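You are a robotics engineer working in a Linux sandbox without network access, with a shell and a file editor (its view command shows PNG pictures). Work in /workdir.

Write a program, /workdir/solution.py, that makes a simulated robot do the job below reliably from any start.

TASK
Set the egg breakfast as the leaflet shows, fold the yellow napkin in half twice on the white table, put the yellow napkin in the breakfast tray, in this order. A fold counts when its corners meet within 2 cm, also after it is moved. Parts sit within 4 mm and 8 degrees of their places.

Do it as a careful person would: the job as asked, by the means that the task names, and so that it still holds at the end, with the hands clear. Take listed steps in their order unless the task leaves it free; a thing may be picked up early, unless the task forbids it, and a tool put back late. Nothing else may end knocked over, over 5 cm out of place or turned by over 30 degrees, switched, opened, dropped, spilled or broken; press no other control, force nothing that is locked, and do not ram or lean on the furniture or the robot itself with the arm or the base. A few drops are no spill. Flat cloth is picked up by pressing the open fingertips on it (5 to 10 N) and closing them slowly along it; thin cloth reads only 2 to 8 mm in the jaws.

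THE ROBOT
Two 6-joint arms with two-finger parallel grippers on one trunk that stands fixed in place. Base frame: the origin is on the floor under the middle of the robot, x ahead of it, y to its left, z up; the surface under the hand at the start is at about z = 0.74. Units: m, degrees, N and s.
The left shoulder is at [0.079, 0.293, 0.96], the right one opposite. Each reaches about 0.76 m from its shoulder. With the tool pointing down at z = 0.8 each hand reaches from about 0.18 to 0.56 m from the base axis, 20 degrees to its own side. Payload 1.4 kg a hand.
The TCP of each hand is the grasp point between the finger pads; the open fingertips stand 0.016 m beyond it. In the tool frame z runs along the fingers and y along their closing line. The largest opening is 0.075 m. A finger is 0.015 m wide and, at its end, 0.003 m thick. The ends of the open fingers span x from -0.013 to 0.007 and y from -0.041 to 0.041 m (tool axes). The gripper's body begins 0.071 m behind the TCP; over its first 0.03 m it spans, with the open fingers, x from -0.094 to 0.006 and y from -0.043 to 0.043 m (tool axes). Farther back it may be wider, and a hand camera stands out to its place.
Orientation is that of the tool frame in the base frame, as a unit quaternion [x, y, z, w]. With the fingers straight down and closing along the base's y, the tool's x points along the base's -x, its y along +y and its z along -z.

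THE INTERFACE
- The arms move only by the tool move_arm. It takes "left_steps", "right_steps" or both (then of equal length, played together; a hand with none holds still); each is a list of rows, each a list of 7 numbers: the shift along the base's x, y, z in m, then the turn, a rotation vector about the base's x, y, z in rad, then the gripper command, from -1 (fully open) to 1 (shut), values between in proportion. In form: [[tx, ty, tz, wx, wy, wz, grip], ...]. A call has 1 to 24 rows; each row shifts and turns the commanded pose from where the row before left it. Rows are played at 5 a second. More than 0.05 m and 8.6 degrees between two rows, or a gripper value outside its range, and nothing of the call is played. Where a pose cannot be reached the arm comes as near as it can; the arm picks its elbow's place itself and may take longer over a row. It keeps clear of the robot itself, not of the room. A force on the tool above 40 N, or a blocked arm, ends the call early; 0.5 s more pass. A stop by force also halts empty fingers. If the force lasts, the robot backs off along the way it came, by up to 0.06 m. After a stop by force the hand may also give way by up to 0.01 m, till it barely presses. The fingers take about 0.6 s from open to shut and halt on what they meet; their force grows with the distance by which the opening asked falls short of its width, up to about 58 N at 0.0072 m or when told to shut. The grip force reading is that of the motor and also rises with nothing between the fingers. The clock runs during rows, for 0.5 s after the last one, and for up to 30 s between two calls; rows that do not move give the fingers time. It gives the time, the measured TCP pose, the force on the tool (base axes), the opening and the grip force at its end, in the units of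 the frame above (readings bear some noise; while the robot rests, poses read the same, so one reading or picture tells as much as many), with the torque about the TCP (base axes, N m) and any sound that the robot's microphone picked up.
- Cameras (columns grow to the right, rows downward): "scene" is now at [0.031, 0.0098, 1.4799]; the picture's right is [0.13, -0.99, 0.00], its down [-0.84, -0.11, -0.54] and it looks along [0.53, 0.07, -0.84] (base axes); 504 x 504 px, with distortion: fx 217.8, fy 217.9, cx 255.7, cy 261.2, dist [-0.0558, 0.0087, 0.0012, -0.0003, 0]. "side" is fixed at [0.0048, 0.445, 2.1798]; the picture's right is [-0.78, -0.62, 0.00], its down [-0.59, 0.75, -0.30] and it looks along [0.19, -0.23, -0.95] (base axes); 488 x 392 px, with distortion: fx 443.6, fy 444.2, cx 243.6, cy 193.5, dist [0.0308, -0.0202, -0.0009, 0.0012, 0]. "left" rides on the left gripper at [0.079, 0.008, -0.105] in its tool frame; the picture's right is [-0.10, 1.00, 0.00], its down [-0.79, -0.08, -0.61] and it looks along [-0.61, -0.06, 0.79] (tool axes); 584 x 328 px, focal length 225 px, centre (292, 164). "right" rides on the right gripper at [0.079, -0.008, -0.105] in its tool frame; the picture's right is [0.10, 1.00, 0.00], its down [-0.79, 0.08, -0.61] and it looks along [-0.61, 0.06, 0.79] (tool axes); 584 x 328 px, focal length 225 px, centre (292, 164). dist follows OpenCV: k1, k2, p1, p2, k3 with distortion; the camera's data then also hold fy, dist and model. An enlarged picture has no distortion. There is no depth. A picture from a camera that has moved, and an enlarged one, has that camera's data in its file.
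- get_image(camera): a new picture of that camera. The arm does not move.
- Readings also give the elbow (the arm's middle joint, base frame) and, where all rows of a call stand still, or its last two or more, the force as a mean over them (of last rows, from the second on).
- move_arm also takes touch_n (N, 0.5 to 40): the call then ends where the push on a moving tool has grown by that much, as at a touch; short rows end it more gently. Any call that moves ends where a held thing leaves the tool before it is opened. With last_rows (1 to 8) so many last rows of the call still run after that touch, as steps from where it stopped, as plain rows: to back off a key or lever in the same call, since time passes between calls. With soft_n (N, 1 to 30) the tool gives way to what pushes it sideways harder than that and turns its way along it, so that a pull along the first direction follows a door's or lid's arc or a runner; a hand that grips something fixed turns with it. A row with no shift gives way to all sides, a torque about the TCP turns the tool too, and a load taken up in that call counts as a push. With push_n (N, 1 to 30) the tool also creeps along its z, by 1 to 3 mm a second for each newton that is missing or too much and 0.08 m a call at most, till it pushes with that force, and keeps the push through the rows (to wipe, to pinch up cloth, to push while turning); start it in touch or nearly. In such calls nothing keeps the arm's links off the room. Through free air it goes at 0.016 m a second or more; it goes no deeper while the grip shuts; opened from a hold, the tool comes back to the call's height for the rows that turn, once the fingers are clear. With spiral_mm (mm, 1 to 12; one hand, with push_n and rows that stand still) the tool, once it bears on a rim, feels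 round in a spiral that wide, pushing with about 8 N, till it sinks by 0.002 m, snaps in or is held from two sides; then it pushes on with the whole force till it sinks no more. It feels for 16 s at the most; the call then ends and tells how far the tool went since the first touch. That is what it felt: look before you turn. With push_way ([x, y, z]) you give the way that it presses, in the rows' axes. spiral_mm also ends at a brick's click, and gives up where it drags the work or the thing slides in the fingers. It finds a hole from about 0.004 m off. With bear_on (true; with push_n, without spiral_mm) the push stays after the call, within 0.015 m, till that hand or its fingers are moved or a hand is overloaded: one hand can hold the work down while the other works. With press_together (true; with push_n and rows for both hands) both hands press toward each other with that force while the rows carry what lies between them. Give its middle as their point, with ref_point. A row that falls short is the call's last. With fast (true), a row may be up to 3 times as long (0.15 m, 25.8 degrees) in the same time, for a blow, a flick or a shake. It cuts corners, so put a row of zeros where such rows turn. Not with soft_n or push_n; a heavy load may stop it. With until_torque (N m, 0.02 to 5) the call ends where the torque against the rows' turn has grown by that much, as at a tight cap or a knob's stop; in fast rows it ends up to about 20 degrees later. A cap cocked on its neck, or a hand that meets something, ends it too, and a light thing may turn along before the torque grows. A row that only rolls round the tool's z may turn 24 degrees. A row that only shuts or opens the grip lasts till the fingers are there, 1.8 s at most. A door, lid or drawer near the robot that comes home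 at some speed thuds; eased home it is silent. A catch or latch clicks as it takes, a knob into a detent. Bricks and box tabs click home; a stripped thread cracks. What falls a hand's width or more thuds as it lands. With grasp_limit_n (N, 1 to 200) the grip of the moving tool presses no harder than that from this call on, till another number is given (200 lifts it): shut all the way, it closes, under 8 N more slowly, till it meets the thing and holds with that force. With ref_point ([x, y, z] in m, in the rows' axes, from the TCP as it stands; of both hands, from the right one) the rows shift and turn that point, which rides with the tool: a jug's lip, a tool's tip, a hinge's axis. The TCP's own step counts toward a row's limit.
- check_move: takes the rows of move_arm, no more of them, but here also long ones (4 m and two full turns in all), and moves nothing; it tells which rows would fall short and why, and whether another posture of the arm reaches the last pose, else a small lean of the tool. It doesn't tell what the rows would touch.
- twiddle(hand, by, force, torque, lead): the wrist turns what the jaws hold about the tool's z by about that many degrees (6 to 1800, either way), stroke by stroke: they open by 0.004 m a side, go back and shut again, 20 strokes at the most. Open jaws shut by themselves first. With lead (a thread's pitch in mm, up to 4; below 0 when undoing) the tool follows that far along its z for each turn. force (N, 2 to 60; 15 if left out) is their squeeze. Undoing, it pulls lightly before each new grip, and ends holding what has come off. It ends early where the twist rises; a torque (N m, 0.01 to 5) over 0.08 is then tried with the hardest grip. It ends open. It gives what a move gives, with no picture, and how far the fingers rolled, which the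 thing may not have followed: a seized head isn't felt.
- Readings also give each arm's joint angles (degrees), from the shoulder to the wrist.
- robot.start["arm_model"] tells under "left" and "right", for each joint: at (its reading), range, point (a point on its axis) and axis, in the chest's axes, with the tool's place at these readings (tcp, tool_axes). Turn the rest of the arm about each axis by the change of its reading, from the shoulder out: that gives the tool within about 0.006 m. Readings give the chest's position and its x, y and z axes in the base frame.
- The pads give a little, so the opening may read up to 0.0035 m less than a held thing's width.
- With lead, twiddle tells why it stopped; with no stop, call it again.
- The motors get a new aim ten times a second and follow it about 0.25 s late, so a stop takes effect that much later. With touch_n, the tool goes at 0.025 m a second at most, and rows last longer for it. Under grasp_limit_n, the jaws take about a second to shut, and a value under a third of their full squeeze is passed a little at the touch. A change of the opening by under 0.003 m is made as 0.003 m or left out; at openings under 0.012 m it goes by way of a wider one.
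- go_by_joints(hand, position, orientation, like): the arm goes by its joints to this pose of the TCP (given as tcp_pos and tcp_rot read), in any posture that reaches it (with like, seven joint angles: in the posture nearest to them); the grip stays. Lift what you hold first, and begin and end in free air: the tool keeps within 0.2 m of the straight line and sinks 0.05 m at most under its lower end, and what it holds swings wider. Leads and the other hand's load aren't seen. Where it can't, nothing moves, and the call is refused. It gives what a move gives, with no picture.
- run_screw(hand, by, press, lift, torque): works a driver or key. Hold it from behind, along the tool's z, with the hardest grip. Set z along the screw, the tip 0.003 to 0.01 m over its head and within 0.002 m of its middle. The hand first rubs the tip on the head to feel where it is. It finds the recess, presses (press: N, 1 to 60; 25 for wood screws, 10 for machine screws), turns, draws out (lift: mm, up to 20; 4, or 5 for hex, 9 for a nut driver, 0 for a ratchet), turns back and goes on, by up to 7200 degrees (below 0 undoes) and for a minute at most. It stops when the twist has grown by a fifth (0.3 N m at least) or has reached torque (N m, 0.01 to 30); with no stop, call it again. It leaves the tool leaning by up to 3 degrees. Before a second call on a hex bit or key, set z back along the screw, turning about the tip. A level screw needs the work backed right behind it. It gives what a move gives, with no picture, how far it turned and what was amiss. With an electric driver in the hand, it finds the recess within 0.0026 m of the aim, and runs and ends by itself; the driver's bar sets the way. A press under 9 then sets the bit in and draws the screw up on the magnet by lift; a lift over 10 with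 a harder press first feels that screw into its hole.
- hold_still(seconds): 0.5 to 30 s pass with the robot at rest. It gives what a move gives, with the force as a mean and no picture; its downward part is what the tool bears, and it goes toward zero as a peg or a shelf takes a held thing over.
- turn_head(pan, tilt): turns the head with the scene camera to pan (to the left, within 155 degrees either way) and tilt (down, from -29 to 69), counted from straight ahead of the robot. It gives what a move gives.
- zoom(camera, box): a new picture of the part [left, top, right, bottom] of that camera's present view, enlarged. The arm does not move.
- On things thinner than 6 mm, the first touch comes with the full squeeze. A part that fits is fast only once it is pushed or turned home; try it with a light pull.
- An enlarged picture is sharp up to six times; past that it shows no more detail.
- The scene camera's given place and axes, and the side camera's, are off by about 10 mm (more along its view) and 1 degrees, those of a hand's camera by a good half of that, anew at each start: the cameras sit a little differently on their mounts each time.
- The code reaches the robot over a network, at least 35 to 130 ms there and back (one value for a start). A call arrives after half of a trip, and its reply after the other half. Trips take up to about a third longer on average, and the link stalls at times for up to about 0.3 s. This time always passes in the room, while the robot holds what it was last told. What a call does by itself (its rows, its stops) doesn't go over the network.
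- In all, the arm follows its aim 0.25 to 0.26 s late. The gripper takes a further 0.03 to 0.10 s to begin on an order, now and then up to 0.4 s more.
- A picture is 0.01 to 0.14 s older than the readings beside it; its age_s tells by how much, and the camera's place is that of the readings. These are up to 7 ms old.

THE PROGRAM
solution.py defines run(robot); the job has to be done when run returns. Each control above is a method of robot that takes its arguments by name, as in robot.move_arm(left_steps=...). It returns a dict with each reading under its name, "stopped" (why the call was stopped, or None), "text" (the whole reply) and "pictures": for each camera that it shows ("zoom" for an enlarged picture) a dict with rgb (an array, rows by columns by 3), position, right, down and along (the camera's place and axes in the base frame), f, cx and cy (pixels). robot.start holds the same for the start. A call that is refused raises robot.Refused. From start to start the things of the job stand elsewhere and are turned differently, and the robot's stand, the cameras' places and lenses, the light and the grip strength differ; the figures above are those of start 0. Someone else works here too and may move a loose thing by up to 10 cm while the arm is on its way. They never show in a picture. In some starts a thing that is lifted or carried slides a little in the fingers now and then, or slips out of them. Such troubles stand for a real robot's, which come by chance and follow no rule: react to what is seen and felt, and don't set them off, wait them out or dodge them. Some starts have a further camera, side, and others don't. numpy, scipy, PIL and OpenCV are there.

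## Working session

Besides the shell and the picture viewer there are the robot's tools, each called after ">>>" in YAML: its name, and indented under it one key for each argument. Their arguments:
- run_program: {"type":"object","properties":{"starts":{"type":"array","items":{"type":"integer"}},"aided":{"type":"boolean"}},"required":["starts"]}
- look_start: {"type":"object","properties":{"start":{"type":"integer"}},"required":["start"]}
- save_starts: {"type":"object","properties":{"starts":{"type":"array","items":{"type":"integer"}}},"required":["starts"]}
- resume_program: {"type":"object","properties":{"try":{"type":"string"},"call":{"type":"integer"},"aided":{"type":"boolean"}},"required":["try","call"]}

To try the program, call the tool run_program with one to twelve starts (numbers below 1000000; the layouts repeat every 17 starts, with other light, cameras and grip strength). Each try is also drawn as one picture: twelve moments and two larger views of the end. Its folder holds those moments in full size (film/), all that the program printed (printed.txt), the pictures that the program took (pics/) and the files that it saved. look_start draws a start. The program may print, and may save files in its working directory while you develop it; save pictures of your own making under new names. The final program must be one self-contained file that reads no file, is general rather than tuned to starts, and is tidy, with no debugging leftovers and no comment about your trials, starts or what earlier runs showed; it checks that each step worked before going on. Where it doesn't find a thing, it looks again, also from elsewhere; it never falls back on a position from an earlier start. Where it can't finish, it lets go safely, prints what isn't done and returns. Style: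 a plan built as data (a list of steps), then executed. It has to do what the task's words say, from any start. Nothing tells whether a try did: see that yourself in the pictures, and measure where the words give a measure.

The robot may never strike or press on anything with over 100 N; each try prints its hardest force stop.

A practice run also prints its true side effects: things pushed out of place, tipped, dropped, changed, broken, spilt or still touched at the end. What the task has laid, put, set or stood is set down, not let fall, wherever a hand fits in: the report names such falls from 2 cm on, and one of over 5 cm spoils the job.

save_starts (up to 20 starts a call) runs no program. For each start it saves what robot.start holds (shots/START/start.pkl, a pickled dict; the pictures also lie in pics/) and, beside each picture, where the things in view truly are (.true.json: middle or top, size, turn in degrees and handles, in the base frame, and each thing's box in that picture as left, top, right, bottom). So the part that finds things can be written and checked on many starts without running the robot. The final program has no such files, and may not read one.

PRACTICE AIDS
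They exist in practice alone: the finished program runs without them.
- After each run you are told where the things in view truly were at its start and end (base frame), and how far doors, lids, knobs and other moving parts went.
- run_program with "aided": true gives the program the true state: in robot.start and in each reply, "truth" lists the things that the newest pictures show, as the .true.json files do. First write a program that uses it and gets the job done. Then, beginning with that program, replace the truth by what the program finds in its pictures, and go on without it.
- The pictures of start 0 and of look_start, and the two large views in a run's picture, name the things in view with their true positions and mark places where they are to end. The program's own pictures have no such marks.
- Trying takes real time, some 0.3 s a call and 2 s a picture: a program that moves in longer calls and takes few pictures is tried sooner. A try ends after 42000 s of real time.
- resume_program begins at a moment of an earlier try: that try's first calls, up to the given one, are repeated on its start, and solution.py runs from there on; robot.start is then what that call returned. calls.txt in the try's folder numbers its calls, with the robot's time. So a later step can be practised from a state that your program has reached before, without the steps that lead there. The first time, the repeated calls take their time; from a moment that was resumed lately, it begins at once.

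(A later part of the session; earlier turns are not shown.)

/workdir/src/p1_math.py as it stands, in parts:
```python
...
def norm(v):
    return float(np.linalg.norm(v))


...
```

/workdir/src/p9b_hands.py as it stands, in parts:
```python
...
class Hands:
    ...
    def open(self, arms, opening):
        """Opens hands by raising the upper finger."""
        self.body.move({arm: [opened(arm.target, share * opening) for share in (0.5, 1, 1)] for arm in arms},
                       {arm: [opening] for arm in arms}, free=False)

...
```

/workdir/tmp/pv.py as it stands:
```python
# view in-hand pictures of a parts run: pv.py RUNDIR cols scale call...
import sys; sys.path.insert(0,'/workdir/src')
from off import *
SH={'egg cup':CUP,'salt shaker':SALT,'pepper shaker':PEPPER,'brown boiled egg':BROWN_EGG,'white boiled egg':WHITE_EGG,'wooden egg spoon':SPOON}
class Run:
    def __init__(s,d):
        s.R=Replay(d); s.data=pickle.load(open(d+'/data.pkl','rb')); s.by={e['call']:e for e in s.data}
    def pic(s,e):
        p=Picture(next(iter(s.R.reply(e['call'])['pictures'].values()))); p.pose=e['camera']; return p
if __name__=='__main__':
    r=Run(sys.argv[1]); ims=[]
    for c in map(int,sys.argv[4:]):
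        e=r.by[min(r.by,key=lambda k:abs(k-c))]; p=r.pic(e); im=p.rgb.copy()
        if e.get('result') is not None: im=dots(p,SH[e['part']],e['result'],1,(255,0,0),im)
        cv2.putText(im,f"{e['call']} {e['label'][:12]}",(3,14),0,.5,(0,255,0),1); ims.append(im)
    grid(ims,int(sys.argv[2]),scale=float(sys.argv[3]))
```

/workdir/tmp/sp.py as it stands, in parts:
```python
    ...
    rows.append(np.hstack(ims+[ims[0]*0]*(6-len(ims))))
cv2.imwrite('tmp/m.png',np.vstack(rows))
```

>>> run_program:
  starts: [344,345,346,347,348,349,350,351,352,353,354,355]
  aided: false

```text
start 344: the program ran to its end; ended at 713 s after 398 calls; force stops 0; side effects: none; picture: runs/042_start344/film.png
truly, at the start (base frame, m): breakfast tray middle [0.393, -0.063, 0.751], turned -92.0 degrees; egg cup middle [0.384, -0.296, 0.765], turned 29.0 degrees; brown boiled egg middle [0.45, -0.438, 0.768], turned 110.0 degrees; egg cup middle [0.37, -0.423, 0.761], turned -35.0 degrees; white boiled egg middle [0.461, -0.27, 0.776], turned -89.0 degrees; salt shaker middle [0.536, -0.268, 0.772], turned -89.0 degrees; pepper shaker middle [0.537, -0.336, 0.772], turned -89.0 degrees; wooden egg spoon middle [0.306, -0.308, 0.756], turned -89.0 degrees; yellow napkin middle [0.409, 0.259, 0.742], its own corners [[0.607, 0.104, 0.74], [0.567, 0.456, 0.74], [0.21, 0.412, 0.74], [0.249, 0.064, 0.74]], 100% lying open; white table top [0.546, -0.24, 0.74], turned 90.0 degrees; breakfast tray top [0.336, -0.061, 0.746], turned -92.0 degrees; egg cup tray middle [0.411, -0.305, 0.748], turned -89.0 degrees
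truly, at the end (base frame, m): breakfast tray middle [0.383, -0.075, 0.751], turned -92.0 degrees; egg cup middle [0.516, -0.163, 0.767], turned 38.0 degrees; brown boiled egg middle [0.52, 0.005, 0.801], turned 165.0 degrees; egg cup middle [0.52, 0.005, 0.767], turned -6.0 degrees; white boiled egg middle [0.516, -0.163, 0.801], turned -83.0 degrees; salt shaker middle [0.517, -0.052, 0.774], turned -39.0 degrees; pepper shaker middle [0.516, -0.106, 0.774], turned -41.0 degrees; wooden egg spoon middle [0.463, -0.077, 0.759], turned -92.0 degrees; yellow napkin middle [0.312, -0.052, 0.751], its own corners [[0.245, 0.019, 0.746], [0.248, 0.03, 0.752], [0.245, 0.024, 0.751], [0.247, 0.021, 0.751]], 24% lying open; white table top [0.546, -0.24, 0.74], turned 90.0 degrees; breakfast tray top [0.326, -0.073, 0.746], turned -92.0 degrees
truly, parts that move: door lever turns from 0 (shut) to 40 (open) degrees: -0 at the start, -0 to -0 on the way, -0 at the end

start 345: the program ran to its end; ended at 700 s after 372 calls; force stops 0; side effects: none; picture: runs/042_start345/film.png
truly, at the start (base frame, m): breakfast tray middle [0.479, -0.115, 0.751], turned -90.0 degrees; egg cup middle [0.425, -0.315, 0.765], turned -91.0 degrees; brown boiled egg middle [0.51, -0.504, 0.768], turned 26.0 degrees; egg cup middle [0.423, -0.383, 0.765], turned -91.0 degrees; white boiled egg middle [0.5, -0.317, 0.776], turned -91.0 degrees; salt shaker middle [0.575, -0.319, 0.772], turned -91.0 degrees; pepper shaker middle [0.573, -0.387, 0.772], turned -91.0 degrees; wooden egg spoon middle [0.344, -0.348, 0.756], turned -91.0 degrees; yellow napkin middle [0.443, 0.202, 0.742], its own corners [[0.612, 0.016, 0.74], [0.632, 0.369, 0.74], [0.273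, 0.386, 0.74], [0.252, 0.038, 0.74]], 100% lying open; white table top [0.596, -0.29, 0.74], turned 90.0 degrees; breakfast tray top [0.421, -0.115, 0.746], turned -90.0 degrees; egg cup tray middle [0.449, -0.35, 0.748], turned -91.0 degrees
truly, at the end (base frame, m): breakfast tray middle [0.476, -0.116, 0.751], turned -90.0 degrees; egg cup middle [0.609, -0.032, 0.767], turned -67.0 degrees; brown boiled egg middle [0.609, -0.032, 0.801], turned 74.0 degrees; egg cup middle [0.61, -0.199, 0.767], turned -69.0 degrees; white boiled egg middle [0.61, -0.199, 0.801], turned -76.0 degrees; salt shaker middle [0.609, -0.089, 0.774], turned -53.0 degrees; pepper shaker middle [0.609, -0.143, 0.774], turned -39.0 degrees; wooden egg spoon middle [0.555, -0.116, 0.759], turned -90.0 degrees; yellow napkin middle [0.409, -0.11, 0.756], its own corners [[0.347, -0.039, 0.746], [0.348, -0.035, 0.753], [0.35, -0.031, 0.749], [0.338, -0.053, 0.747]], 21% lying open; white table top [0.596, -0.29, 0.74], turned 90.0 degrees; breakfast tray top [0.418, -0.116, 0.746], turned -90.0 degrees

start 346: the program ran to its end; ended at 821 s after 444 calls; force stops 0; side effects: none; picture: runs/042_start346/film.png
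truly, at the start (base frame, m): breakfast tray middle [0.467, -0.162, 0.751], turned -89.0 degrees; egg cup middle [0.482, -0.537, 0.761], turned -26.0 degrees; brown boiled egg middle [0.508, -0.444, 0.776], turned -90.0 degrees; egg cup middle [0.407, -0.39, 0.765], turned 98.0 degrees; white boiled egg middle [0.407, -0.529, 0.768], turned 108.0 degrees; salt shaker middle [0.583, -0.376, 0.772], turned -90.0 degrees; pepper shaker middle [0.583, -0.444, 0.772], turned -90.0 degrees; wooden egg spoon middle [0.353, -0.41, 0.756], turned -90.0 degrees; yellow napkin middle [0.442, 0.173, 0.742], its own corners [[0.633, 0.011, 0.74], [0.608, 0.363, 0.74], [0.25, 0.334, 0.74], [0.274, -0.014, 0.74]], 100% lying open; white table top [0.596, -0.34, 0.74], turned 90.0 degrees; breakfast tray top [0.409, -0.162, 0.746], turned -89.0 degrees; egg cup tray middle [0.458, -0.41, 0.748], turned -90.0 degrees
truly, at the end (base frame, m): breakfast tray middle [0.462, -0.162, 0.751], turned -90.0 degrees; egg cup middle [0.595, -0.078, 0.767], turned 25.0 degrees; brown boiled egg middle [0.595, -0.078, 0.8], turned -43.0 degrees; egg cup middle [0.597, -0.246, 0.767], turned 108.0 degrees; white boiled egg middle [0.596, -0.246, 0.801], turned 137.0 degrees; salt shaker middle [0.595, -0.135, 0.774], turned -62.0 degrees; pepper shaker middle [0.595, -0.189, 0.774], turned -23.0 degrees; wooden egg spoon middle [0.541, -0.16, 0.759], turned -89.0 degrees; yellow napkin middle [0.413, -0.161, 0.753], its own corners [[0.334, -0.079, 0.746], [0.339, -0.09, 0.751], [0.336, -0.088, 0.751], [0.333, -0.087, 0.748]], 24% lying open; white table top [0.596, -0.34, 0.74], turned 90.0 degrees; breakfast tray top [0.405, -0.163, 0.746], turned -90.0 degrees; egg cup tray middle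 [0.458, -0.409, 0.748], turned -90.0 degrees

start 347: the program ran to its end; ended at 708 s after 393 calls; force stops 0; side effects: none; picture: runs/042_start347/film.png
truly, at the start (base frame, m): breakfast tray middle [0.455, -0.119, 0.751], turned -85.0 degrees; egg cup middle [0.497, -0.467, 0.761], turned 11.0 degrees; brown boiled egg middle [0.508, -0.394, 0.776], turned -90.0 degrees; egg cup middle [0.425, -0.366, 0.765], turned 97.0 degrees; white boiled egg middle [0.508, -0.326, 0.776], turned -90.0 degrees; salt shaker middle [0.583, -0.326, 0.772], turned -90.0 degrees; pepper shaker middle [0.583, -0.394, 0.772], turned -90.0 degrees; wooden egg spoon middle [0.353, -0.361, 0.756], turned -90.0 degrees; yellow napkin middle [0.462, 0.224, 0.742], its own corners [[0.63, 0.038, 0.74], [0.651, 0.391, 0.74], [0.292, 0.408, 0.74], [0.271, 0.06, 0.74]], 100% lying open; white table top [0.596, -0.29, 0.74], turned 90.0 degrees; breakfast tray top [0.398, -0.124, 0.746], turned -85.0 degrees; egg cup tray middle [0.458, -0.36, 0.748], turned -90.0 degrees
truly, at the end (base frame, m): breakfast tray middle [0.452, -0.121, 0.751], turned -85.0 degrees; egg cup middle [0.577, -0.026, 0.767], turned 57.0 degrees; brown boiled egg middle [0.577, -0.026, 0.8], turned -56.0 degrees; egg cup middle [0.593, -0.193, 0.767], turned 117.0 degrees; white boiled egg middle [0.592, -0.193, 0.8], turned -86.0 degrees; salt shaker middle [0.582, -0.083, 0.774], turned -34.0 degrees; pepper shaker middle [0.587, -0.136, 0.774], turned -19.0 degrees; wooden egg spoon middle [0.531, -0.115, 0.759], turned -85.0 degrees; yellow napkin middle [0.391, -0.126, 0.756], its own corners [[0.306, -0.057, 0.746], [0.317, -0.05, 0.747], [0.315, -0.067, 0.75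], [0.314, -0.071, 0.75]], 24% lying open; white table top [0.596, -0.29, 0.74], turned 90.0 degrees; breakfast tray top [0.395, -0.126, 0.746], turned -85.0 degrees

start 348: the program ran to its end; ended at 780 s after 412 calls; force stops 0; side effects: none; picture: runs/042_start348/film.png
truly, at the start (base frame, m): breakfast tray middle [0.491, -0.028, 0.751], turned -94.0 degrees; egg cup middle [0.415, -0.246, 0.765], turned -81.0 degrees; brown boiled egg middle [0.512, -0.378, 0.763], turned 29.0 degrees; egg cup middle [0.426, -0.313, 0.765], turned -81.0 degrees; white boiled egg middle [0.49, -0.235, 0.776], turned -81.0 degrees; salt shaker middle [0.564, -0.223, 0.772], turned -81.0 degrees; pepper shaker middle [0.574, -0.291, 0.772], turned -81.0 degrees; wooden egg spoon middle [0.342, -0.292, 0.756], turned -81.0 degrees; yellow napkin middle [0.48, 0.325, 0.742], its own corners [[0.667, 0.157, 0.74], [0.652, 0.51, 0.74], [0.292, 0.491, 0.74], [0.307, 0.142, 0.74]], 100% lying open; white table top [0.596, -0.19, 0.74], turned 90.0 degrees; breakfast tray top [0.434, -0.025, 0.746], turned -94.0 degrees; egg cup tray middle [0.445, -0.276, 0.748], turned -81.0 degrees
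truly, at the end (base frame, m): breakfast tray middle [0.486, -0.03, 0.751], turned -94.0 degrees; egg cup middle [0.626, 0.044, 0.767], turned -51.0 degrees; brown boiled egg middle [0.626, 0.044, 0.8], turned 174.0 degrees; egg cup middle [0.614, -0.123, 0.767], turned -71.0 degrees; white boiled egg middle [0.614, -0.123, 0.8], turned -74.0 degrees; salt shaker middle [0.621, -0.013, 0.774], turned -50.0 degrees; pepper shaker middle [0.617, -0.067, 0.774], turned -30.0 degrees; wooden egg spoon middle [0.565, -0.037, 0.759], turned -93.0 degrees; yellow napkin middle [0.428, -0.026, 0.753], its own corners [[0.359, 0.059, 0.746], [0.364, 0.047, 0.748], [0.363, 0.05, 0.747], [0.36, 0.055, 0.747]], 23% lying open; white table top [0.596, -0.19, 0.74], turned 90.0 degrees; breakfast tray top [0.429, -0.026, 0.746], turned -94.0 degrees

start 349: the program ran to its end; ended at 596 s after 331 calls; force stops 0; side effects: none; picture: runs/042_start349/film.png
truly, at the start (base frame, m): breakfast tray middle [0.526, -0.123, 0.751], turned -92.0 degrees; egg cup middle [0.513, -0.317, 0.765], turned -172.0 degrees; brown boiled egg middle [0.451, -0.481, 0.768], turned -64.0 degrees; egg cup middle [0.496, -0.393, 0.765], turned -89.0 degrees; white boiled egg middle [0.549, -0.484, 0.768], turned -4.0 degrees; salt shaker middle [0.645, -0.323, 0.772], turned -89.0 degrees; pepper shaker middle [0.646, -0.391, 0.772], turned -89.0 degrees; wooden egg spoon middle [0.416, -0.36, 0.756], turned -89.0 degrees; yellow napkin middle [0.529, 0.217, 0.742], its own corners [[0.695, 0.029, 0.74], [0.72, 0.382, 0.74], [0.361, 0.403, 0.74], [0.336, 0.055, 0.74]], 100% lying open; white table top [0.646, -0.29, 0.74], turned 90.0 degrees; breakfast tray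 top [0.469, -0.121, 0.746], turned -92.0 degrees; egg cup tray middle [0.521, -0.359, 0.748], turned -89.0 degrees
truly, at the end (base frame, m): breakfast tray middle [0.52, -0.125, 0.751], turned -92.0 degrees; egg cup middle [0.65, -0.214, 0.767], turned -162.0 degrees; brown boiled egg middle [0.657, -0.046, 0.801], turned -14.0 degrees; egg cup middle [0.657, -0.046, 0.767], turned -66.0 degrees; white boiled egg middle [0.65, -0.215, 0.801], turned 31.0 degrees; salt shaker middle [0.654, -0.104, 0.774], turned -52.0 degrees; pepper shaker middle [0.652, -0.158, 0.774], turned -28.0 degrees; wooden egg spoon middle [0.599, -0.13, 0.759], turned -92.0 degrees; yellow napkin middle [0.473, -0.131, 0.752], its own corners [[0.392, -0.042, 0.746], [0.404, -0.046, 0.748], [0.402, -0.051, 0.747], [0.397, -0.058, 0.748]], 25% lying open; white table top [0.646, -0.29, 0.74], turned 90.0 degrees; breakfast tray top [0.462, -0.122, 0.746], turned -92.0 degrees

start 350: the program ran to its end; ended at 697 s after 395 calls; force stops 0; side effects: none; picture: runs/042_start350/film.png
truly, at the start (base frame, m): breakfast tray middle [0.525, -0.217, 0.751], turned -93.0 degrees; egg cup middle [0.482, -0.416, 0.765], turned -89.0 degrees; brown boiled egg middle [0.56, -0.586, 0.768], turned 35.0 degrees; egg cup middle [0.452, -0.602, 0.761], turned 121.0 degrees; white boiled egg middle [0.512, -0.474, 0.772], turned -4.0 degrees; salt shaker middle [0.632, -0.412, 0.772], turned -89.0 degrees; pepper shaker middle [0.634, -0.48, 0.772], turned -89.0 degrees; wooden egg spoon middle [0.403, -0.453, 0.756], turned -89.0 degrees; yellow napkin middle [0.523, 0.124, 0.742], its own corners [[0.702, -0.053, 0.74], [0.703, 0.3, 0.74], [0.343, 0.298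, 0.74], [0.342, -0.052, 0.74]], 100% lying open; white table top [0.646, -0.39, 0.74], turned 90.0 degrees; breakfast tray top [0.467, -0.214, 0.746], turned -93.0 degrees; egg cup tray middle [0.508, -0.449, 0.748], turned -89.0 degrees
truly, at the end (base frame, m): breakfast tray middle [0.522, -0.218, 0.751], turned -93.0 degrees; egg cup middle [0.651, -0.308, 0.767], turned -70.0 degrees; brown boiled egg middle [0.66, -0.14, 0.8], turned 71.0 degrees; egg cup middle [0.659, -0.14, 0.767], turned 158.0 degrees; white boiled egg middle [0.652, -0.308, 0.8], turned 21.0 degrees; salt shaker middle [0.657, -0.197, 0.774], turned -43.0 degrees; pepper shaker middle [0.655, -0.252, 0.774], turned -20.0 degrees; wooden egg spoon middle [0.601, -0.222, 0.759], turned -93.0 degrees; yellow napkin middle [0.457, -0.219, 0.752], its own corners [[0.391, -0.134, 0.746], [0.394, -0.133, 0.749], [0.381, -0.145, 0.747], [0.393, -0.141, 0.747]], 25% lying open; white table top [0.646, -0.39, 0.74], turned 90.0 degrees; breakfast tray top [0.465, -0.215, 0.746], turned -93.0 degrees

start 351: the program ran to its end; ended at 744 s after 409 calls; force stops 0; side effects: none; picture: runs/042_start351/film.png
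truly, at the start (base frame, m): breakfast tray middle [0.406, -0.057, 0.751], turned -89.0 degrees; egg cup middle [0.394, -0.274, 0.765], turned 153.0 degrees; brown boiled egg middle [0.356, -0.457, 0.768], turned 4.0 degrees; egg cup middle [0.39, -0.349, 0.765], turned -87.0 degrees; white boiled egg middle [0.427, -0.465, 0.768], turned 31.0 degrees; salt shaker middle [0.536, -0.274, 0.772], turned -87.0 degrees; pepper shaker middle [0.54, -0.342, 0.772], turned -87.0 degrees; wooden egg spoon middle [0.308, -0.32, 0.756], turned -87.0 degrees; yellow napkin middle [0.393, 0.259, 0.742], its own corners [[0.582, 0.094, 0.74], [0.562, 0.447, 0.74], [0.203, 0.422, 0.74], [0.223, 0.074, 0.74]], 100% lying open; white table top [0.546, -0.24, 0.74], turned 90.0 degrees; breakfast tray top [0.349, -0.058, 0.746], turned -89.0 degrees; egg cup tray middle [0.413, -0.314, 0.748], turned -87.0 degrees
truly, at the end (base frame, m): breakfast tray middle [0.402, -0.06, 0.751], turned -90.0 degrees; egg cup middle [0.535, 0.026, 0.767], turned -168.0 degrees; brown boiled egg middle [0.535, 0.026, 0.8], turned 124.0 degrees; egg cup middle [0.536, -0.142, 0.767], turned -83.0 degrees; white boiled egg middle [0.536, -0.142, 0.801], turned 83.0 degrees; salt shaker middle [0.535, -0.032, 0.774], turned -40.0 degrees; pepper shaker middle [0.535, -0.086, 0.774], turned -21.0 degrees; wooden egg spoon middle [0.481, -0.06, 0.759], turned -90.0 degrees; yellow napkin middle [0.334, -0.05, 0.755], its own corners [[0.266, 0.017, 0.748], [0.256, 0.012, 0.75], [0.251, 0.016, 0.748], [0.256, 0.016, 0.747]], 21% lying open; white table top [0.546, -0.24, 0.74], turned 90.0 degrees; breakfast tray top [0.344, -0.06, 0.746], turned -90.0 degrees

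start 352: the program ran to its end; ended at 634 s after 344 calls; force stops 0; side effects: none; picture: runs/042_start352/film.png
truly, at the start (base frame, m): breakfast tray middle [0.461, -0.113, 0.751], turned -94.0 degrees; egg cup middle [0.422, -0.314, 0.765], turned 1.0 degrees; brown boiled egg middle [0.509, -0.395, 0.776], turned -91.0 degrees; egg cup middle [0.437, -0.496, 0.761], turned 83.0 degrees; white boiled egg middle [0.441, -0.387, 0.772], turned 91.0 degrees; salt shaker middle [0.585, -0.328, 0.772], turned -91.0 degrees; pepper shaker middle [0.584, -0.396, 0.772], turned -91.0 degrees; wooden egg spoon middle [0.355, -0.359, 0.756], turned -91.0 degrees; yellow napkin middle [0.441, 0.207, 0.742], its own corners [[0.632, 0.044, 0.74], [0.607, 0.397, 0.74], [0.249, 0.368, 0.74], [0.273, 0.019, 0.74]], 100% lying open; white table top [0.596, -0.29, 0.74], turned 90.0 degrees; breakfast tray top [0.404, -0.11, 0.746], turned -94.0 degrees; egg cup tray middle [0.46, -0.36, 0.748], turned -91.0 degrees
truly, at the end (base frame, m): breakfast tray middle [0.451, -0.115, 0.751], turned -95.0 degrees; egg cup middle [0.578, -0.21, 0.767], turned 9.0 degrees; brown boiled egg middle [0.591, -0.043, 0.8], turned -56.0 degrees; egg cup middle [0.591, -0.043, 0.767], turned 103.0 degrees; white boiled egg middle [0.578, -0.21, 0.801], turned 116.0 degrees; salt shaker middle [0.586, -0.1, 0.774], turned -57.0 degrees; pepper shaker middle [0.582, -0.154, 0.774], turned -37.0 degrees; wooden egg spoon middle [0.529, -0.124, 0.759], turned -94.0 degrees; yellow napkin middle [0.391, -0.108, 0.754], its own corners [[0.321, -0.025, 0.746], [0.32, -0.033, 0.748], [0.317, -0.028, 0.747], [0.323, -0.03, 0.747]], 22% lying open; white table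 top [0.596, -0.29, 0.74], turned 90.0 degrees; breakfast tray top [0.394, -0.111, 0.746], turned -95.0 degrees

start 353: the program ran to its end; ended at 719 s after 374 calls; force stops 0; side effects: none; picture: runs/042_start353/film.png
truly, at the start (base frame, m): breakfast tray middle [0.41, -0.108, 0.751], turned 92.0 degrees; egg cup middle [0.356, -0.319, 0.765], turned -115.0 degrees; brown boiled egg middle [0.384, -0.514, 0.768], turned 157.0 degrees; egg cup middle [0.456, -0.465, 0.761], turned 6.0 degrees; white boiled egg middle [0.454, -0.322, 0.776], turned -92.0 degrees; salt shaker middle [0.529, -0.324, 0.772], turned -92.0 degrees; pepper shaker middle [0.527, -0.392, 0.772], turned -92.0 degrees; wooden egg spoon middle [0.298, -0.351, 0.756], turned -92.0 degrees; yellow napkin middle [0.421, 0.199, 0.742], its own corners [[0.6, 0.023, 0.74], [0.601, 0.376, 0.74], [0.24, 0.373, 0.74], [0.24, 0.024, 0.74]], 100% lying open; white table top [0.546, -0.29, 0.74], turned 90.0 degrees; breakfast tray top [0.467, -0.106, 0.746], turned 92.0 degrees; egg cup tray middle [0.403, -0.354, 0.748], turned -92.0 degrees; leaflet middle [0.738, -0.011, 0.873], turned -99.0 degrees
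truly, at the end (base frame, m): breakfast tray middle [0.408, -0.11, 0.751], turned 92.0 degrees; egg cup middle [0.27, -0.031, 0.767], turned -53.0 degrees; brown boiled egg middle [0.277, -0.198, 0.801], turned -121.0 degrees; egg cup middle [0.277, -0.198, 0.767], turned 114.0 degrees; white boiled egg middle [0.27, -0.031, 0.8], turned -30.0 degrees; salt shaker middle [0.275, -0.143, 0.774], turned -20.0 degrees; pepper shaker middle [0.272, -0.089, 0.774], turned -5.0 degrees; wooden egg spoon middle [0.329, -0.115, 0.759], turned 92.0 degrees; yellow napkin middle [0.477, -0.109, 0.756], its own corners [[0.395, -0.026, 0.746], [0.408, -0.035, 0.753], [0.403, -0.041, 0.747], [0.392, -0.043, 0.746]], 24% lying open; white table top [0.546, -0.29, 0.74], turned 90.0 degrees; breakfast tray top [0.465, -0.107, 0.746], turned 92.0 degrees; egg cup tray middle [0.403, -0.354, 0.748], turned -92.0 degrees

start 354: the program ran to its end; ended at 677 s after 369 calls; force stops 0; side effects: none; picture: runs/042_start354/film.png
truly, at the start (base frame, m): breakfast tray middle [0.477, -0.071, 0.751], turned 92.0 degrees; egg cup middle [0.405, -0.352, 0.765], turned 90.0 degrees; brown boiled egg middle [0.398, -0.307, 0.765], turned 53.0 degrees; egg cup middle [0.5, -0.441, 0.761], turned 12.0 degrees; white boiled egg middle [0.428, -0.456, 0.768], turned -26.0 degrees; salt shaker middle [0.583, -0.276, 0.772], turned -90.0 degrees; pepper shaker middle [0.583, -0.344, 0.772], turned -90.0 degrees; wooden egg spoon middle [0.353, -0.311, 0.756], turned -90.0 degrees; yellow napkin middle [0.471, 0.249, 0.742], its own corners [[0.65, 0.073, 0.74], [0.651, 0.426, 0.74], [0.29, 0.423, 0.74], [0.29, 0.074, 0.74]], 100% lying open; white table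 top [0.596, -0.24, 0.74], turned 90.0 degrees; breakfast tray top [0.535, -0.069, 0.746], turned 92.0 degrees; egg cup tray middle [0.458, -0.31, 0.748], turned -90.0 degrees
truly, at the end (base frame, m): breakfast tray middle [0.475, -0.073, 0.751], turned 92.0 degrees; egg cup middle [0.338, 0.006, 0.767], turned 174.0 degrees; brown boiled egg middle [0.344, -0.161, 0.8], turned 30.0 degrees; egg cup middle [0.344, -0.161, 0.767], turned 53.0 degrees; white boiled egg middle [0.338, 0.006, 0.801], turned 46.0 degrees; salt shaker middle [0.342, -0.105, 0.774], turned -42.0 degrees; pepper shaker middle [0.34, -0.051, 0.774], turned -42.0 degrees; wooden egg spoon middle [0.396, -0.076, 0.759], turned 92.0 degrees; yellow napkin middle [0.528, -0.068, 0.755], its own corners [[0.452, 0.008, 0.746], [0.47, 0.0, 0.752], [0.474, 0.006, 0.75], [0.458, 0.01, 0.749]], 23% lying open; white table top [0.596, -0.24, 0.74], turned 90.0 degrees; breakfast tray top [0.533, -0.07, 0.746], turned 92.0 degrees

start 355: the program ran to its end; ended at 707 s after 379 calls; force stops 0; side effects: none; picture: runs/042_start355/film.png
truly, at the start (base frame, m): breakfast tray middle [0.404, -0.137, 0.751], turned -93.0 degrees; egg cup middle [0.366, -0.323, 0.765], turned -89.0 degrees; brown boiled egg middle [0.453, -0.458, 0.768], turned -81.0 degrees; egg cup middle [0.364, -0.451, 0.761], turned -74.0 degrees; white boiled egg middle [0.441, -0.322, 0.776], turned -89.0 degrees; salt shaker middle [0.516, -0.32, 0.772], turned -89.0 degrees; pepper shaker middle [0.517, -0.388, 0.772], turned -89.0 degrees; wooden egg spoon middle [0.286, -0.358, 0.756], turned -89.0 degrees; yellow napkin middle [0.408, 0.222, 0.742], its own corners [[0.581, 0.04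, 0.74], [0.593, 0.393, 0.74], [0.234, 0.402, 0.74], [0.221, 0.053, 0.74]], 100% lying open; white table top [0.546, -0.29, 0.74], turned 90.0 degrees; breakfast tray top [0.347, -0.134, 0.746], turned -93.0 degrees; egg cup tray middle [0.391, -0.356, 0.748], turned -89.0 degrees
truly, at the end (base frame, m): breakfast tray middle [0.4, -0.139, 0.751], turned -93.0 degrees; egg cup middle [0.538, -0.062, 0.767], turned -52.0 degrees; brown boiled egg middle [0.538, -0.062, 0.801], turned -45.0 degrees; egg cup middle [0.53, -0.229, 0.767], turned -35.0 degrees; white boiled egg middle [0.53, -0.229, 0.801], turned -69.0 degrees; salt shaker middle [0.534, -0.119, 0.774], turned -51.0 degrees; pepper shaker middle [0.532, -0.173, 0.774], turned -31.0 degrees; wooden egg spoon middle [0.479, -0.144, 0.759], turned -93.0 degrees; yellow napkin middle [0.34, -0.13, 0.753], its own corners [[0.261, -0.057, 0.746], [0.269, -0.057, 0.762], [0.26, -0.074, 0.761], [0.265, -0.059, 0.751]], 25% lying open; white table top [0.546, -0.29, 0.74], turned 90.0 degrees; breakfast tray top [0.343, -0.136, 0.746], turned -93.0 degrees; egg cup tray middle [0.391, -0.357, 0.748], turned -89.0 degrees
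truly, parts that move: door lever turns from 0 (shut) to 40 (open) degrees: -0 at the start, -0 to -0 on the way, -0 at the end
```

```bash
cd /workdir && mkdir -p tmp/res && cat > tmp/res/042.txt <<'E'
344 tray .383 -.075 -92 | .516 -.163 .520 .005 | .520 .005 .516 -.163 | .517 -.052 .516 -.106 | .463 -.077 -92 | .312 -.052 | [[0.245, 0.019, 0.746], [0.248, 0.03, 0.752], [0.245, 0.024, 0.751], [0.247, 0.021, 0.751]]
345 tray .476 -.116 -90 | .609 -.032 .610 -.199 | .609 -.032 .610 -.199 | .609 -.089 .609 -.143 | .555 -.116 -90 | .409 -.110 | [[0.347, -0.039, 0.746], [0.348, -0.035, 0.753], [0.35, -0.031, 0.749], [0.338, -0.053, 0.747]]
346 tray .462 -.162 -90 | .595 -.078 .597 -.246 | .595 -.078 .596 -.246 | .595 -.135 .595 -.189 | .541 -.160 -89 | .413 -.161 | [[0.334, -0.079, 0.746], [0.339, -0.09, 0.751], [0.336, -0.088, 0.751], [0.333, -0.087, 0.748]]
347 tray .452 -.121 -85 | .577 -.026 .593 -.193 | .577 -.026 .592 -.193 | .582 -.083 .587 -.136 | .531 -.115 -85 | .391 -.126 | [[0.306, -0.057, 0.746], [0.317, -0.05, 0.747], [0.315, -0.067, 0.75], [0.314, -0.071, 0.75]]
348 tray .486 -.030 -94 | .626 .044 .614 -.123 | .626 .044 .614 -.123 | .621 -.013 .617 -.067 | .565 -.037 -93 | .428 -.026 | [[0.359, 0.059, 0.746], [0.364, 0.047, 0.748], [0.363, 0.05, 0.747], [0.36, 0.055, 0.747]]
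349 tray .520 -.125 -92 | .650 -.214 .657 -.046 | .657 -.046 .650 -.215 | .654 -.104 .652 -.158 | .599 -.130 -92 | .473 -.131 | [[0.392, -0.042, 0.746], [0.404, -0.046, 0.748], [0.402, -0.051, 0.747], [0.397, -0.058, 0.748]]
350 tray .522 -.218 -93 | .651 -.308 .659 -.140 | .660 -.140 .652 -.308 | .657 -.197 .655 -.252 | .601 -.222 -93 | .457 -.219 | [[0.391, -0.134, 0.746], [0.394, -0.133, 0.749], [0.381, -0.145, 0.747], [0.393, -0.141, 0.747]]
351 tray .402 -.060 -90 | .535 .026 .536 -.142 | .535 .026 .536 -.142 | .535 -.032 .535 -.086 | .481 -.060 -90 | .334 -.050 | [[0.266, 0.017, 0.748], [0.256, 0.012, 0.75], [0.251, 0.016, 0.748], [0.256, 0.016, 0.747]]
352 tray .451 -.115 -95 | .578 -.210 .591 -.043 | .591 -.043 .578 -.210 | .586 -.100 .582 -.154 | .529 -.124 -94 | .391 -.108 | [[0.321, -0.025, 0.746], [0.32, -0.033, 0.748], [0.317, -0.028, 0.747], [0.323, -0.03, 0.747]]
353 tray .408 -.110 92 | .270 -.031 .277 -.198 | .277 -.198 .270 -.031 | .275 -.143 .272 -.089 | .329 -.115 92 | .477 -.109 | [[0.395, -0.026, 0.746], [0.408, -0.035, 0.753], [0.403, -0.041, 0.747], [0.392, -0.043, 0.746]]
354 tray .475 -.073 92 | .338 .006 .344 -.161 | .344 -.161 .338 .006 | .342 -.105 .340 -.051 | .396 -.076 92 | .528 -.068 | [[0.452, 0.008, 0.746], [0.47, 0.0, 0.752], [0.474, 0.006, 0.75], [0.458, 0.01, 0.749]]
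355 tray .400 -.139 -93 | .538 -.062 .530 -.229 | .538 -.062 .530 -.229 | .534 -.119 .532 -.173 | .479 -.144 -93 | .340 -.130 | [[0.261, -0.057, 0.746], [0.269, -0.057, 0.762], [0.26, -0.074, 0.761], [0.265, -0.059, 0.751]]
E
cat > tmp/judge.py <<'E'
import sys,json,numpy as np
np.set_printoptions(precision=0,suppress=True,linewidth=200)
A=[]
for run in sys.argv[1:]:
  for l in open(f'tmp/res/{run}.txt'):
    p=l.split('|'); h=p[0].split(); s=h[0]; t=np.array(h[2:4],float); a=np.radians(float(h[4])); R=np.array([[np.cos(a),-np.sin(a)],[np.sin(a),np.cos(a)]])
    loc=lambda v:(np.array(v,float).reshape(-1,2)-t)@R*1e3
    K=np.array(json.loads(p[6]))*1e3; D=np.linalg.norm(K[:,None]-K,axis=2); i,j=np.unravel_index(D.argmax(),D.shape)
    rel=(K-K[0])[[3,2,1]]; rel=np.c_[-rel[:,1],rel[:,0],rel[:,2]]; A.append(rel)
    print(s,'cups',*loc(p[1].split()),'eggs',*loc(p[2].split()),'shak',*loc(p[3].split()),'spoon',*loc(p[4].split()[:2]),float(p[4].split()[2])-float(h[4]),'nap',*loc(p[5].split()),'| max %.1f K%d-K%d'%(D.max(),i,j),'K3,K2,K1:',*rel)
A=np.array(A); print('mean',*A.mean(0),'median',*np.median(A,0),'sd',*A.std(0))
E
python3 tmp/judge.py 042; grep -n "RINGS\|RING_Y\|BED\|HALF" src/p3*.py | head; for s in $(seq 344 355); do echo "$s: $(cat runs/042_start$s/printed.txt)"; done
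```

```text
344 cups [ 83. 136.] [-85. 134.] eggs [-85. 134.] [ 83. 136.] shak [-28. 133.] [ 26. 134.] spoon [-1. 80.] 0.0 nap [-21. -72.] | max 12.9 K0-K1 K3,K2,K1: [-2.  2.  5.] [-5.  0.  5.] [-11.   3.   6.]
345 cups [-84. 133.] [ 83. 134.] eggs [-84. 133.] [ 83. 134.] shak [-27. 133.] [ 27. 133.] spoon [ 0. 79.] 0.0 nap [ -6. -67.] | max 25.1 K2-K3 K3,K2,K1: [14. -9.  1.] [-8.  3.  3.] [-4.  1.  7.]
346 cups [-84. 133.] [ 84. 135.] eggs [-84. 133.] [ 84. 134.] shak [-27. 133.] [ 27. 133.] spoon [-2. 79.] 1.0 nap [ -1. -49.] | max 13.1 K0-K1 K3,K2,K1: [ 8. -1.  2.] [9. 2. 5.] [11.  5.  5.]
347 cups [-84. 133.] [ 84. 134.] eggs [-84. 133.] [ 84. 133.] shak [-27. 133.] [ 27. 133.] spoon [ 1. 79.] 0.0 nap [ -0. -61.] | max 21.4 K1-K3 K3,K2,K1: [14.  8.  4.] [10.  9.  4.] [-7. 11.  1.]
348 cups [-84. 134.] [ 84. 134.] eggs [-84. 134.] [ 84. 134.] shak [-26. 133.] [ 28. 133.] spoon [ 1. 79.] 1.0 nap [  0. -58.] | max 13.2 K0-K1 K3,K2,K1: [4. 1. 1.] [9. 4. 1.] [12.  5.  2.]
349 cups [ 84. 133.] [-84. 134.] eggs [-84. 134.] [ 85. 133.] shak [-26. 133.] [ 28. 133.] spoon [ 2. 79.] 0.0 nap [  8. -47.] | max 16.9 K0-K3 K3,K2,K1: [16.  5.  2.] [ 9. 10.  1.] [ 4. 12.  2.]
350 cups [ 83. 134.] [-85. 133.] eggs [-85. 134.] [ 83. 135.] shak [-28. 134.] [ 27. 135.] spoon [-0. 79.] 0.0 nap [  4. -65.] | max 17.8 K1-K2 K3,K2,K1: [7. 2. 1.] [ 11. -10.   1.] [-1.  3.  3.]
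351 cups [-86. 133.] [ 82. 134.] eggs [-86. 133.] [ 82. 134.] shak [-28. 133.] [ 26. 133.] spoon [ 0. 79.] 0.0 nap [-10. -68.] | max 15.0 K0-K2 K3,K2,K1: [  1. -10.  -1.] [  1. -15.   0.] [  5. -10.   2.]
352 cups [ 84. 135.] [-84. 133.] eggs [-84. 133.] [ 84. 135.] shak [-27. 133.] [ 27. 134.] spoon [ 2. 78.] 1.0 nap [ -2. -60.] | max 8.3 K0-K1 K3,K2,K1: [5. 2. 1.] [ 3. -4.  1.] [ 8. -1.  2.]
353 cups [ 84. 135.] [-83. 134.] eggs [-83. 134.] [ 84. 135.] shak [-28. 134.] [ 26. 135.] spoon [-2. 79.] 0.0 nap [ -1. -69.] | max 19.2 K1-K3 K3,K2,K1: [17. -3.  0.] [15.  8.  1.] [ 9. 13.  7.]
354 cups [ 84. 134.] [-83. 134.] eggs [-83. 134.] [ 84. 134.] shak [-27. 134.] [ 27. 134.] spoon [-0. 79.] 0.0 nap [  3. -53.] | max 22.4 K0-K2 K3,K2,K1: [-2.  6.  3.] [ 2. 22.  4.] [ 8. 18.  6.]
355 cups [-84. 134.] [ 83. 135.] eggs [-84. 134.] [ 83. 135.] shak [-27. 133.] [ 27. 134.] spoon [ 1. 79.] 0.0 nap [ -6. -60.] | max 22.7 K0-K2 K3,K2,K1: [2. 4. 5.] [17. -1. 15.] [-0.  8. 16.]
mean [7. 1. 2.] [6. 2. 3.] [3. 6. 5.] median [6. 2. 2.] [9. 2. 2.] [4. 5. 4.] sd [7. 5. 2.] [7. 9. 4.] [7. 7. 4.]
21:    HALF, HEIGHT, FLOOR, WALL = np.array([120, 172]) * MM, 22 * MM, 6 * MM, 8 * MM
22:    RING_Y, RING_TOP, RING_WALL, ROUND, SEAM = 133.8 * MM, 12 * MM, 4 * MM, 2 * MM, 6.6 * MM
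23:    RINGS = [(-84 * MM, 19.7 * MM), (-27 * MM, 16.7 * MM), (27 * MM, 16.7 * MM), (84 * MM, 19.7 * MM)]
26:    BED = np.array([0, -57, 6]) * MM
31:        out = (np.abs(points[:, :2]) - self.HALF).max(1)
37:        (w, l), outline = self.HALF, []
46:        for x, radius in self.RINGS:
47:            centre = np.array([x, self.RING_Y, self.RING_TOP])
56:        in_sight = (np.abs(at_rim[:, :2]) < self.HALF - self.WALL - MM).all(1)
204:    END, NECK, HALF, ROUND = -56.5 * MM, 24.4 * MM, np.array([0, 5.05, 2.15]) * MM, 1.5 * MM
344: 
345: 
346: 
347: 
348: 
349: 
350: 
351: 
352: 
353: 
354: 
355: 
```

```bash
cd /workdir && cat tmp/pp.py; for s in 345 347 354 355; do echo == $s; ls runs/042_start$s/pics/*.png | tail -12 | xargs -n1 basename | tr '\n' ' '; echo; tail -42 runs/042_start$s/calls.txt | cut -c1-60 | awk '{printf "%s | ", $0} END {print ""}' | cut -c1-1800; done
```

```text
# pp.py cols scale run:start:call ... (marks true corners)
import sys; sys.path.insert(0,'/workdir/tmp')
from pv import *
ims=[]; runs={}
for a in sys.argv[3:]:
    r,s,c=a.split(':'); R=runs.setdefault((r,s),None) or Run(f'runs/{r}_start{s}'); runs[r,s]=R; e=R.by[min(R.by,key=lambda k:abs(k-int(c)))]; p=R.pic(e); im=p.rgb.copy()
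    if im.shape[0]>400: k=328/im.shape[0]; im=cv2.resize(im,None,fx=k,fy=k,interpolation=cv2.INTER_AREA)
    else: k=1
    for Q,col in zip(e['K'],[(255,0,0),(0,160,0),(0,0,255),(0,0,0)]): cv2.circle(im,tuple(int(x) for x in p.project(Q)*k),3,col,1)
    cv2.putText(im,f"{s}:{e['call']}",(3,14),0,.5,(255,0,255),1); ims.append(im)
grid(ims,int(sys.argv[1]),scale=float(sys.argv[2]))
== 345
355_left.png 357_left.png 365_left.png 367_zoom.png 377_zoom.png 384_left.png 401_right.png 405_right.png 408_right.png 414_right.png 416_zoom.png 417_zoom.png 
331 605.0 s move_arm | 332 608.6 s move_arm | 333 611.7 s move_arm | 334 611.8 s zoom | 335 615.6 s move_arm | 336 617.2 s move_arm | 337 619.8 s move_arm | 338 622.0 s move_arm | 339 623.7 s move_arm | 340 625.2 s move_arm | 341 625.2 s get_image | 342 626.7 s move_arm | 343 628.9 s move_arm | 344 631.8 s move_arm | 345 634.2 s move_arm | 346 639.0 s move_arm | 347 642.8 s move_arm | 348 645.9 s move_arm | 349 650.0 s move_arm | 350 653.5 s move_arm | 351 654.7 s move_arm | 352 657.5 s move_arm | 353 661.0 s move_arm | 354 664.0 s move_arm | 355 667.8 s move_arm | 356 670.9 s move_arm | 357 671.0 s get_image | 358 673.0 s move_arm | 359 675.1 s move_arm | 360 677.5 s move_arm | 361 677.6 s get_image | 362 680.1 s move_arm | 363 680.2 s get_image | 364 681.8 s move_arm | 365 682.7 s move_arm | 366 685.3 s move_arm | 367 692.5 s move_arm | 368 694.2 s move_arm | 369 694.3 s get_image | 370 699.9 s move_arm | 371 699.9 s zoom | 372 700.0 s zoom | 
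== 347
369_left.png 376_zoom.png 379_left.png 383_left.png 385_zoom.png 395_zoom.png 405_left.png 414_left.png 431_right.png 435_right.png 438_zoom.png 439_zoom.png 
352 622.3 s zoom | 353 626.1 s move_arm | 354 627.6 s move_arm | 355 628.6 s move_arm | 356 629.6 s move_arm | 357 632.1 s move_arm | 358 633.9 s move_arm | 359 635.6 s move_arm | 360 637.1 s move_arm | 361 637.2 s get_image | 362 638.7 s move_arm | 363 640.2 s move_arm | 364 641.2 s move_arm | 365 642.1 s move_arm | 366 644.7 s move_arm | 367 646.1 s move_arm | 368 647.8 s move_arm | 369 649.3 s move_arm | 370 649.4 s get_image | 371 650.8 s move_arm | 372 653.0 s move_arm | 373 656.0 s move_arm | 374 658.5 s move_arm | 375 663.1 s move_arm | 376 666.8 s move_arm | 377 670.0 s move_arm | 378 674.0 s move_arm | 379 677.3 s move_arm | 380 678.5 s move_arm | 381 681.9 s move_arm | 382 685.4 s move_arm | 383 688.6 s move_arm | 384 692.3 s move_arm | 385 695.5 s move_arm | 386 695.5 s get_image | 387 697.5 s move_arm | 388 699.6 s move_arm | 389 702.0 s move_arm | 390 702.0 s get_image | 391 707.6 s move_arm | 392 707.7 s zoom | 393 707.8 s zoom | 
== 354
352_zoom.png 354_left.png 358_left.png 360_left.png 368_left.png 370_zoom.png 382_zoom.png 391_left.png 408_left.png 412_left.png 415_zoom.png 416_zoom.png 
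328 586.8 s move_arm | 329 587.8 s move_arm | 330 588.8 s move_arm | 331 591.4 s move_arm | 332 594.8 s move_arm | 333 598.0 s move_arm | 334 599.8 s move_arm | 335 603.1 s move_arm | 336 606.1 s move_arm | 337 606.2 s zoom | 338 609.6 s move_arm | 339 611.2 s move_arm | 340 612.2 s move_arm | 341 613.2 s move_arm | 342 615.8 s move_arm | 343 617.8 s move_arm | 344 619.5 s move_arm | 345 621.0 s move_arm | 346 621.1 s get_image | 347 622.8 s move_arm | 348 625.0 s move_arm | 349 625.9 s move_arm | 350 628.9 s move_arm | 351 631.4 s move_arm | 352 636.0 s move_arm | 353 639.8 s move_arm | 354 643.0 s move_arm | 355 647.1 s move_arm | 356 650.5 s move_arm | 357 651.7 s move_arm | 358 654.3 s move_arm | 359 658.9 s move_arm | 360 662.2 s move_arm | 361 662.3 s get_image | 362 665.3 s move_arm | 363 667.5 s move_arm | 364 669.9 s move_arm | 365 669.9 s get_image | 366 673.5 s move_arm | 367 676.6 s move_arm | 368 676.7 s zoom | 369 676.9 s zoom | 
== 355
362_left.png 364_left.png 371_left.png 374_left.png 379_left.png 381_zoom.png 392_zoom.png 399_left.png 416_right.png 421_right.png 423_zoom.png 424_zoom.png 
338 609.4 s move_arm | 339 609.5 s zoom | 340 614.8 s move_arm | 341 616.4 s move_arm | 342 617.3 s move_arm | 343 619.9 s move_arm | 344 623.1 s move_arm | 345 626.3 s move_arm | 346 628.1 s move_arm | 347 631.6 s move_arm | 348 634.8 s move_arm | 349 634.9 s zoom | 350 638.5 s move_arm | 351 640.0 s move_arm | 352 642.6 s move_arm | 353 644.4 s move_arm | 354 646.2 s move_arm | 355 647.7 s move_arm | 356 647.8 s get_image | 357 649.3 s move_arm | 358 651.5 s move_arm | 359 654.5 s move_arm | 360 656.9 s move_arm | 361 661.5 s move_arm | 362 664.8 s move_arm | 363 668.2 s move_arm | 364 672.8 s move_arm | 365 676.1 s move_arm | 366 677.3 s move_arm | 367 680.6 s move_arm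 | 368 684.1 s move_arm | 369 687.2 s move_arm | 370 691.1 s move_arm | 371 694.4 s move_arm | 372 694.5 s get_image | 373 696.5 s move_arm | 374 698.6 s move_arm | 375 701.0 s move_arm | 376 701.0 s get_image | 377 706.8 s move_arm | 378 706.8 s zoom | 379 706.9 s zoom | 
```

```bash
cd /workdir && cat > tmp/um.py <<'E'
# um.py cols scale run:start:picprefix ...   (montage of raw pictures)
import sys,glob,cv2,numpy as np
cols,scale=int(sys.argv[1]),float(sys.argv[2]); ims=[]
for a in sys.argv[3:]:
    r,s,c=a.split(':'); f=sorted(glob.glob(f'runs/{r}_start{s}/pics/*.png'))
    f=f[int(c)] if c.startswith('-') else [x for x in f if x.split('/')[-1].startswith(c)][0]
    im=cv2.imread(f); k=min(328/im.shape[0],584/im.shape[1]); im=cv2.resize(im,None,fx=k,fy=k,interpolation=cv2.INTER_AREA)
    o=np.zeros((328,584,3),np.uint8); o[:im.shape[0],:im.shape[1]]=im[:328,:584]; cv2.putText(o,s+':'+f.split('/')[-1][:-4],(3,14),0,.5,(255,0,255),1); ims.append(o)
while len(ims)%cols: ims.append(ims[0]*0)
M=np.vstack([np.hstack(ims[i:i+cols]) for i in range(0,len(ims),cols)]); cv2.imwrite('tmp/m.png',cv2.resize(M,None,fx=scale,fy=scale,interpolation=cv2.INTER_AREA))
E
python3 tmp/um.py 3 1 042:345:401 042:345:405 042:345:414 042:347:414 042:347:431 042:347:435 042:354:391 042:354:408 042:354:412 042:355:399 042:355:416 042:355:421
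```

```text
(no output)
```

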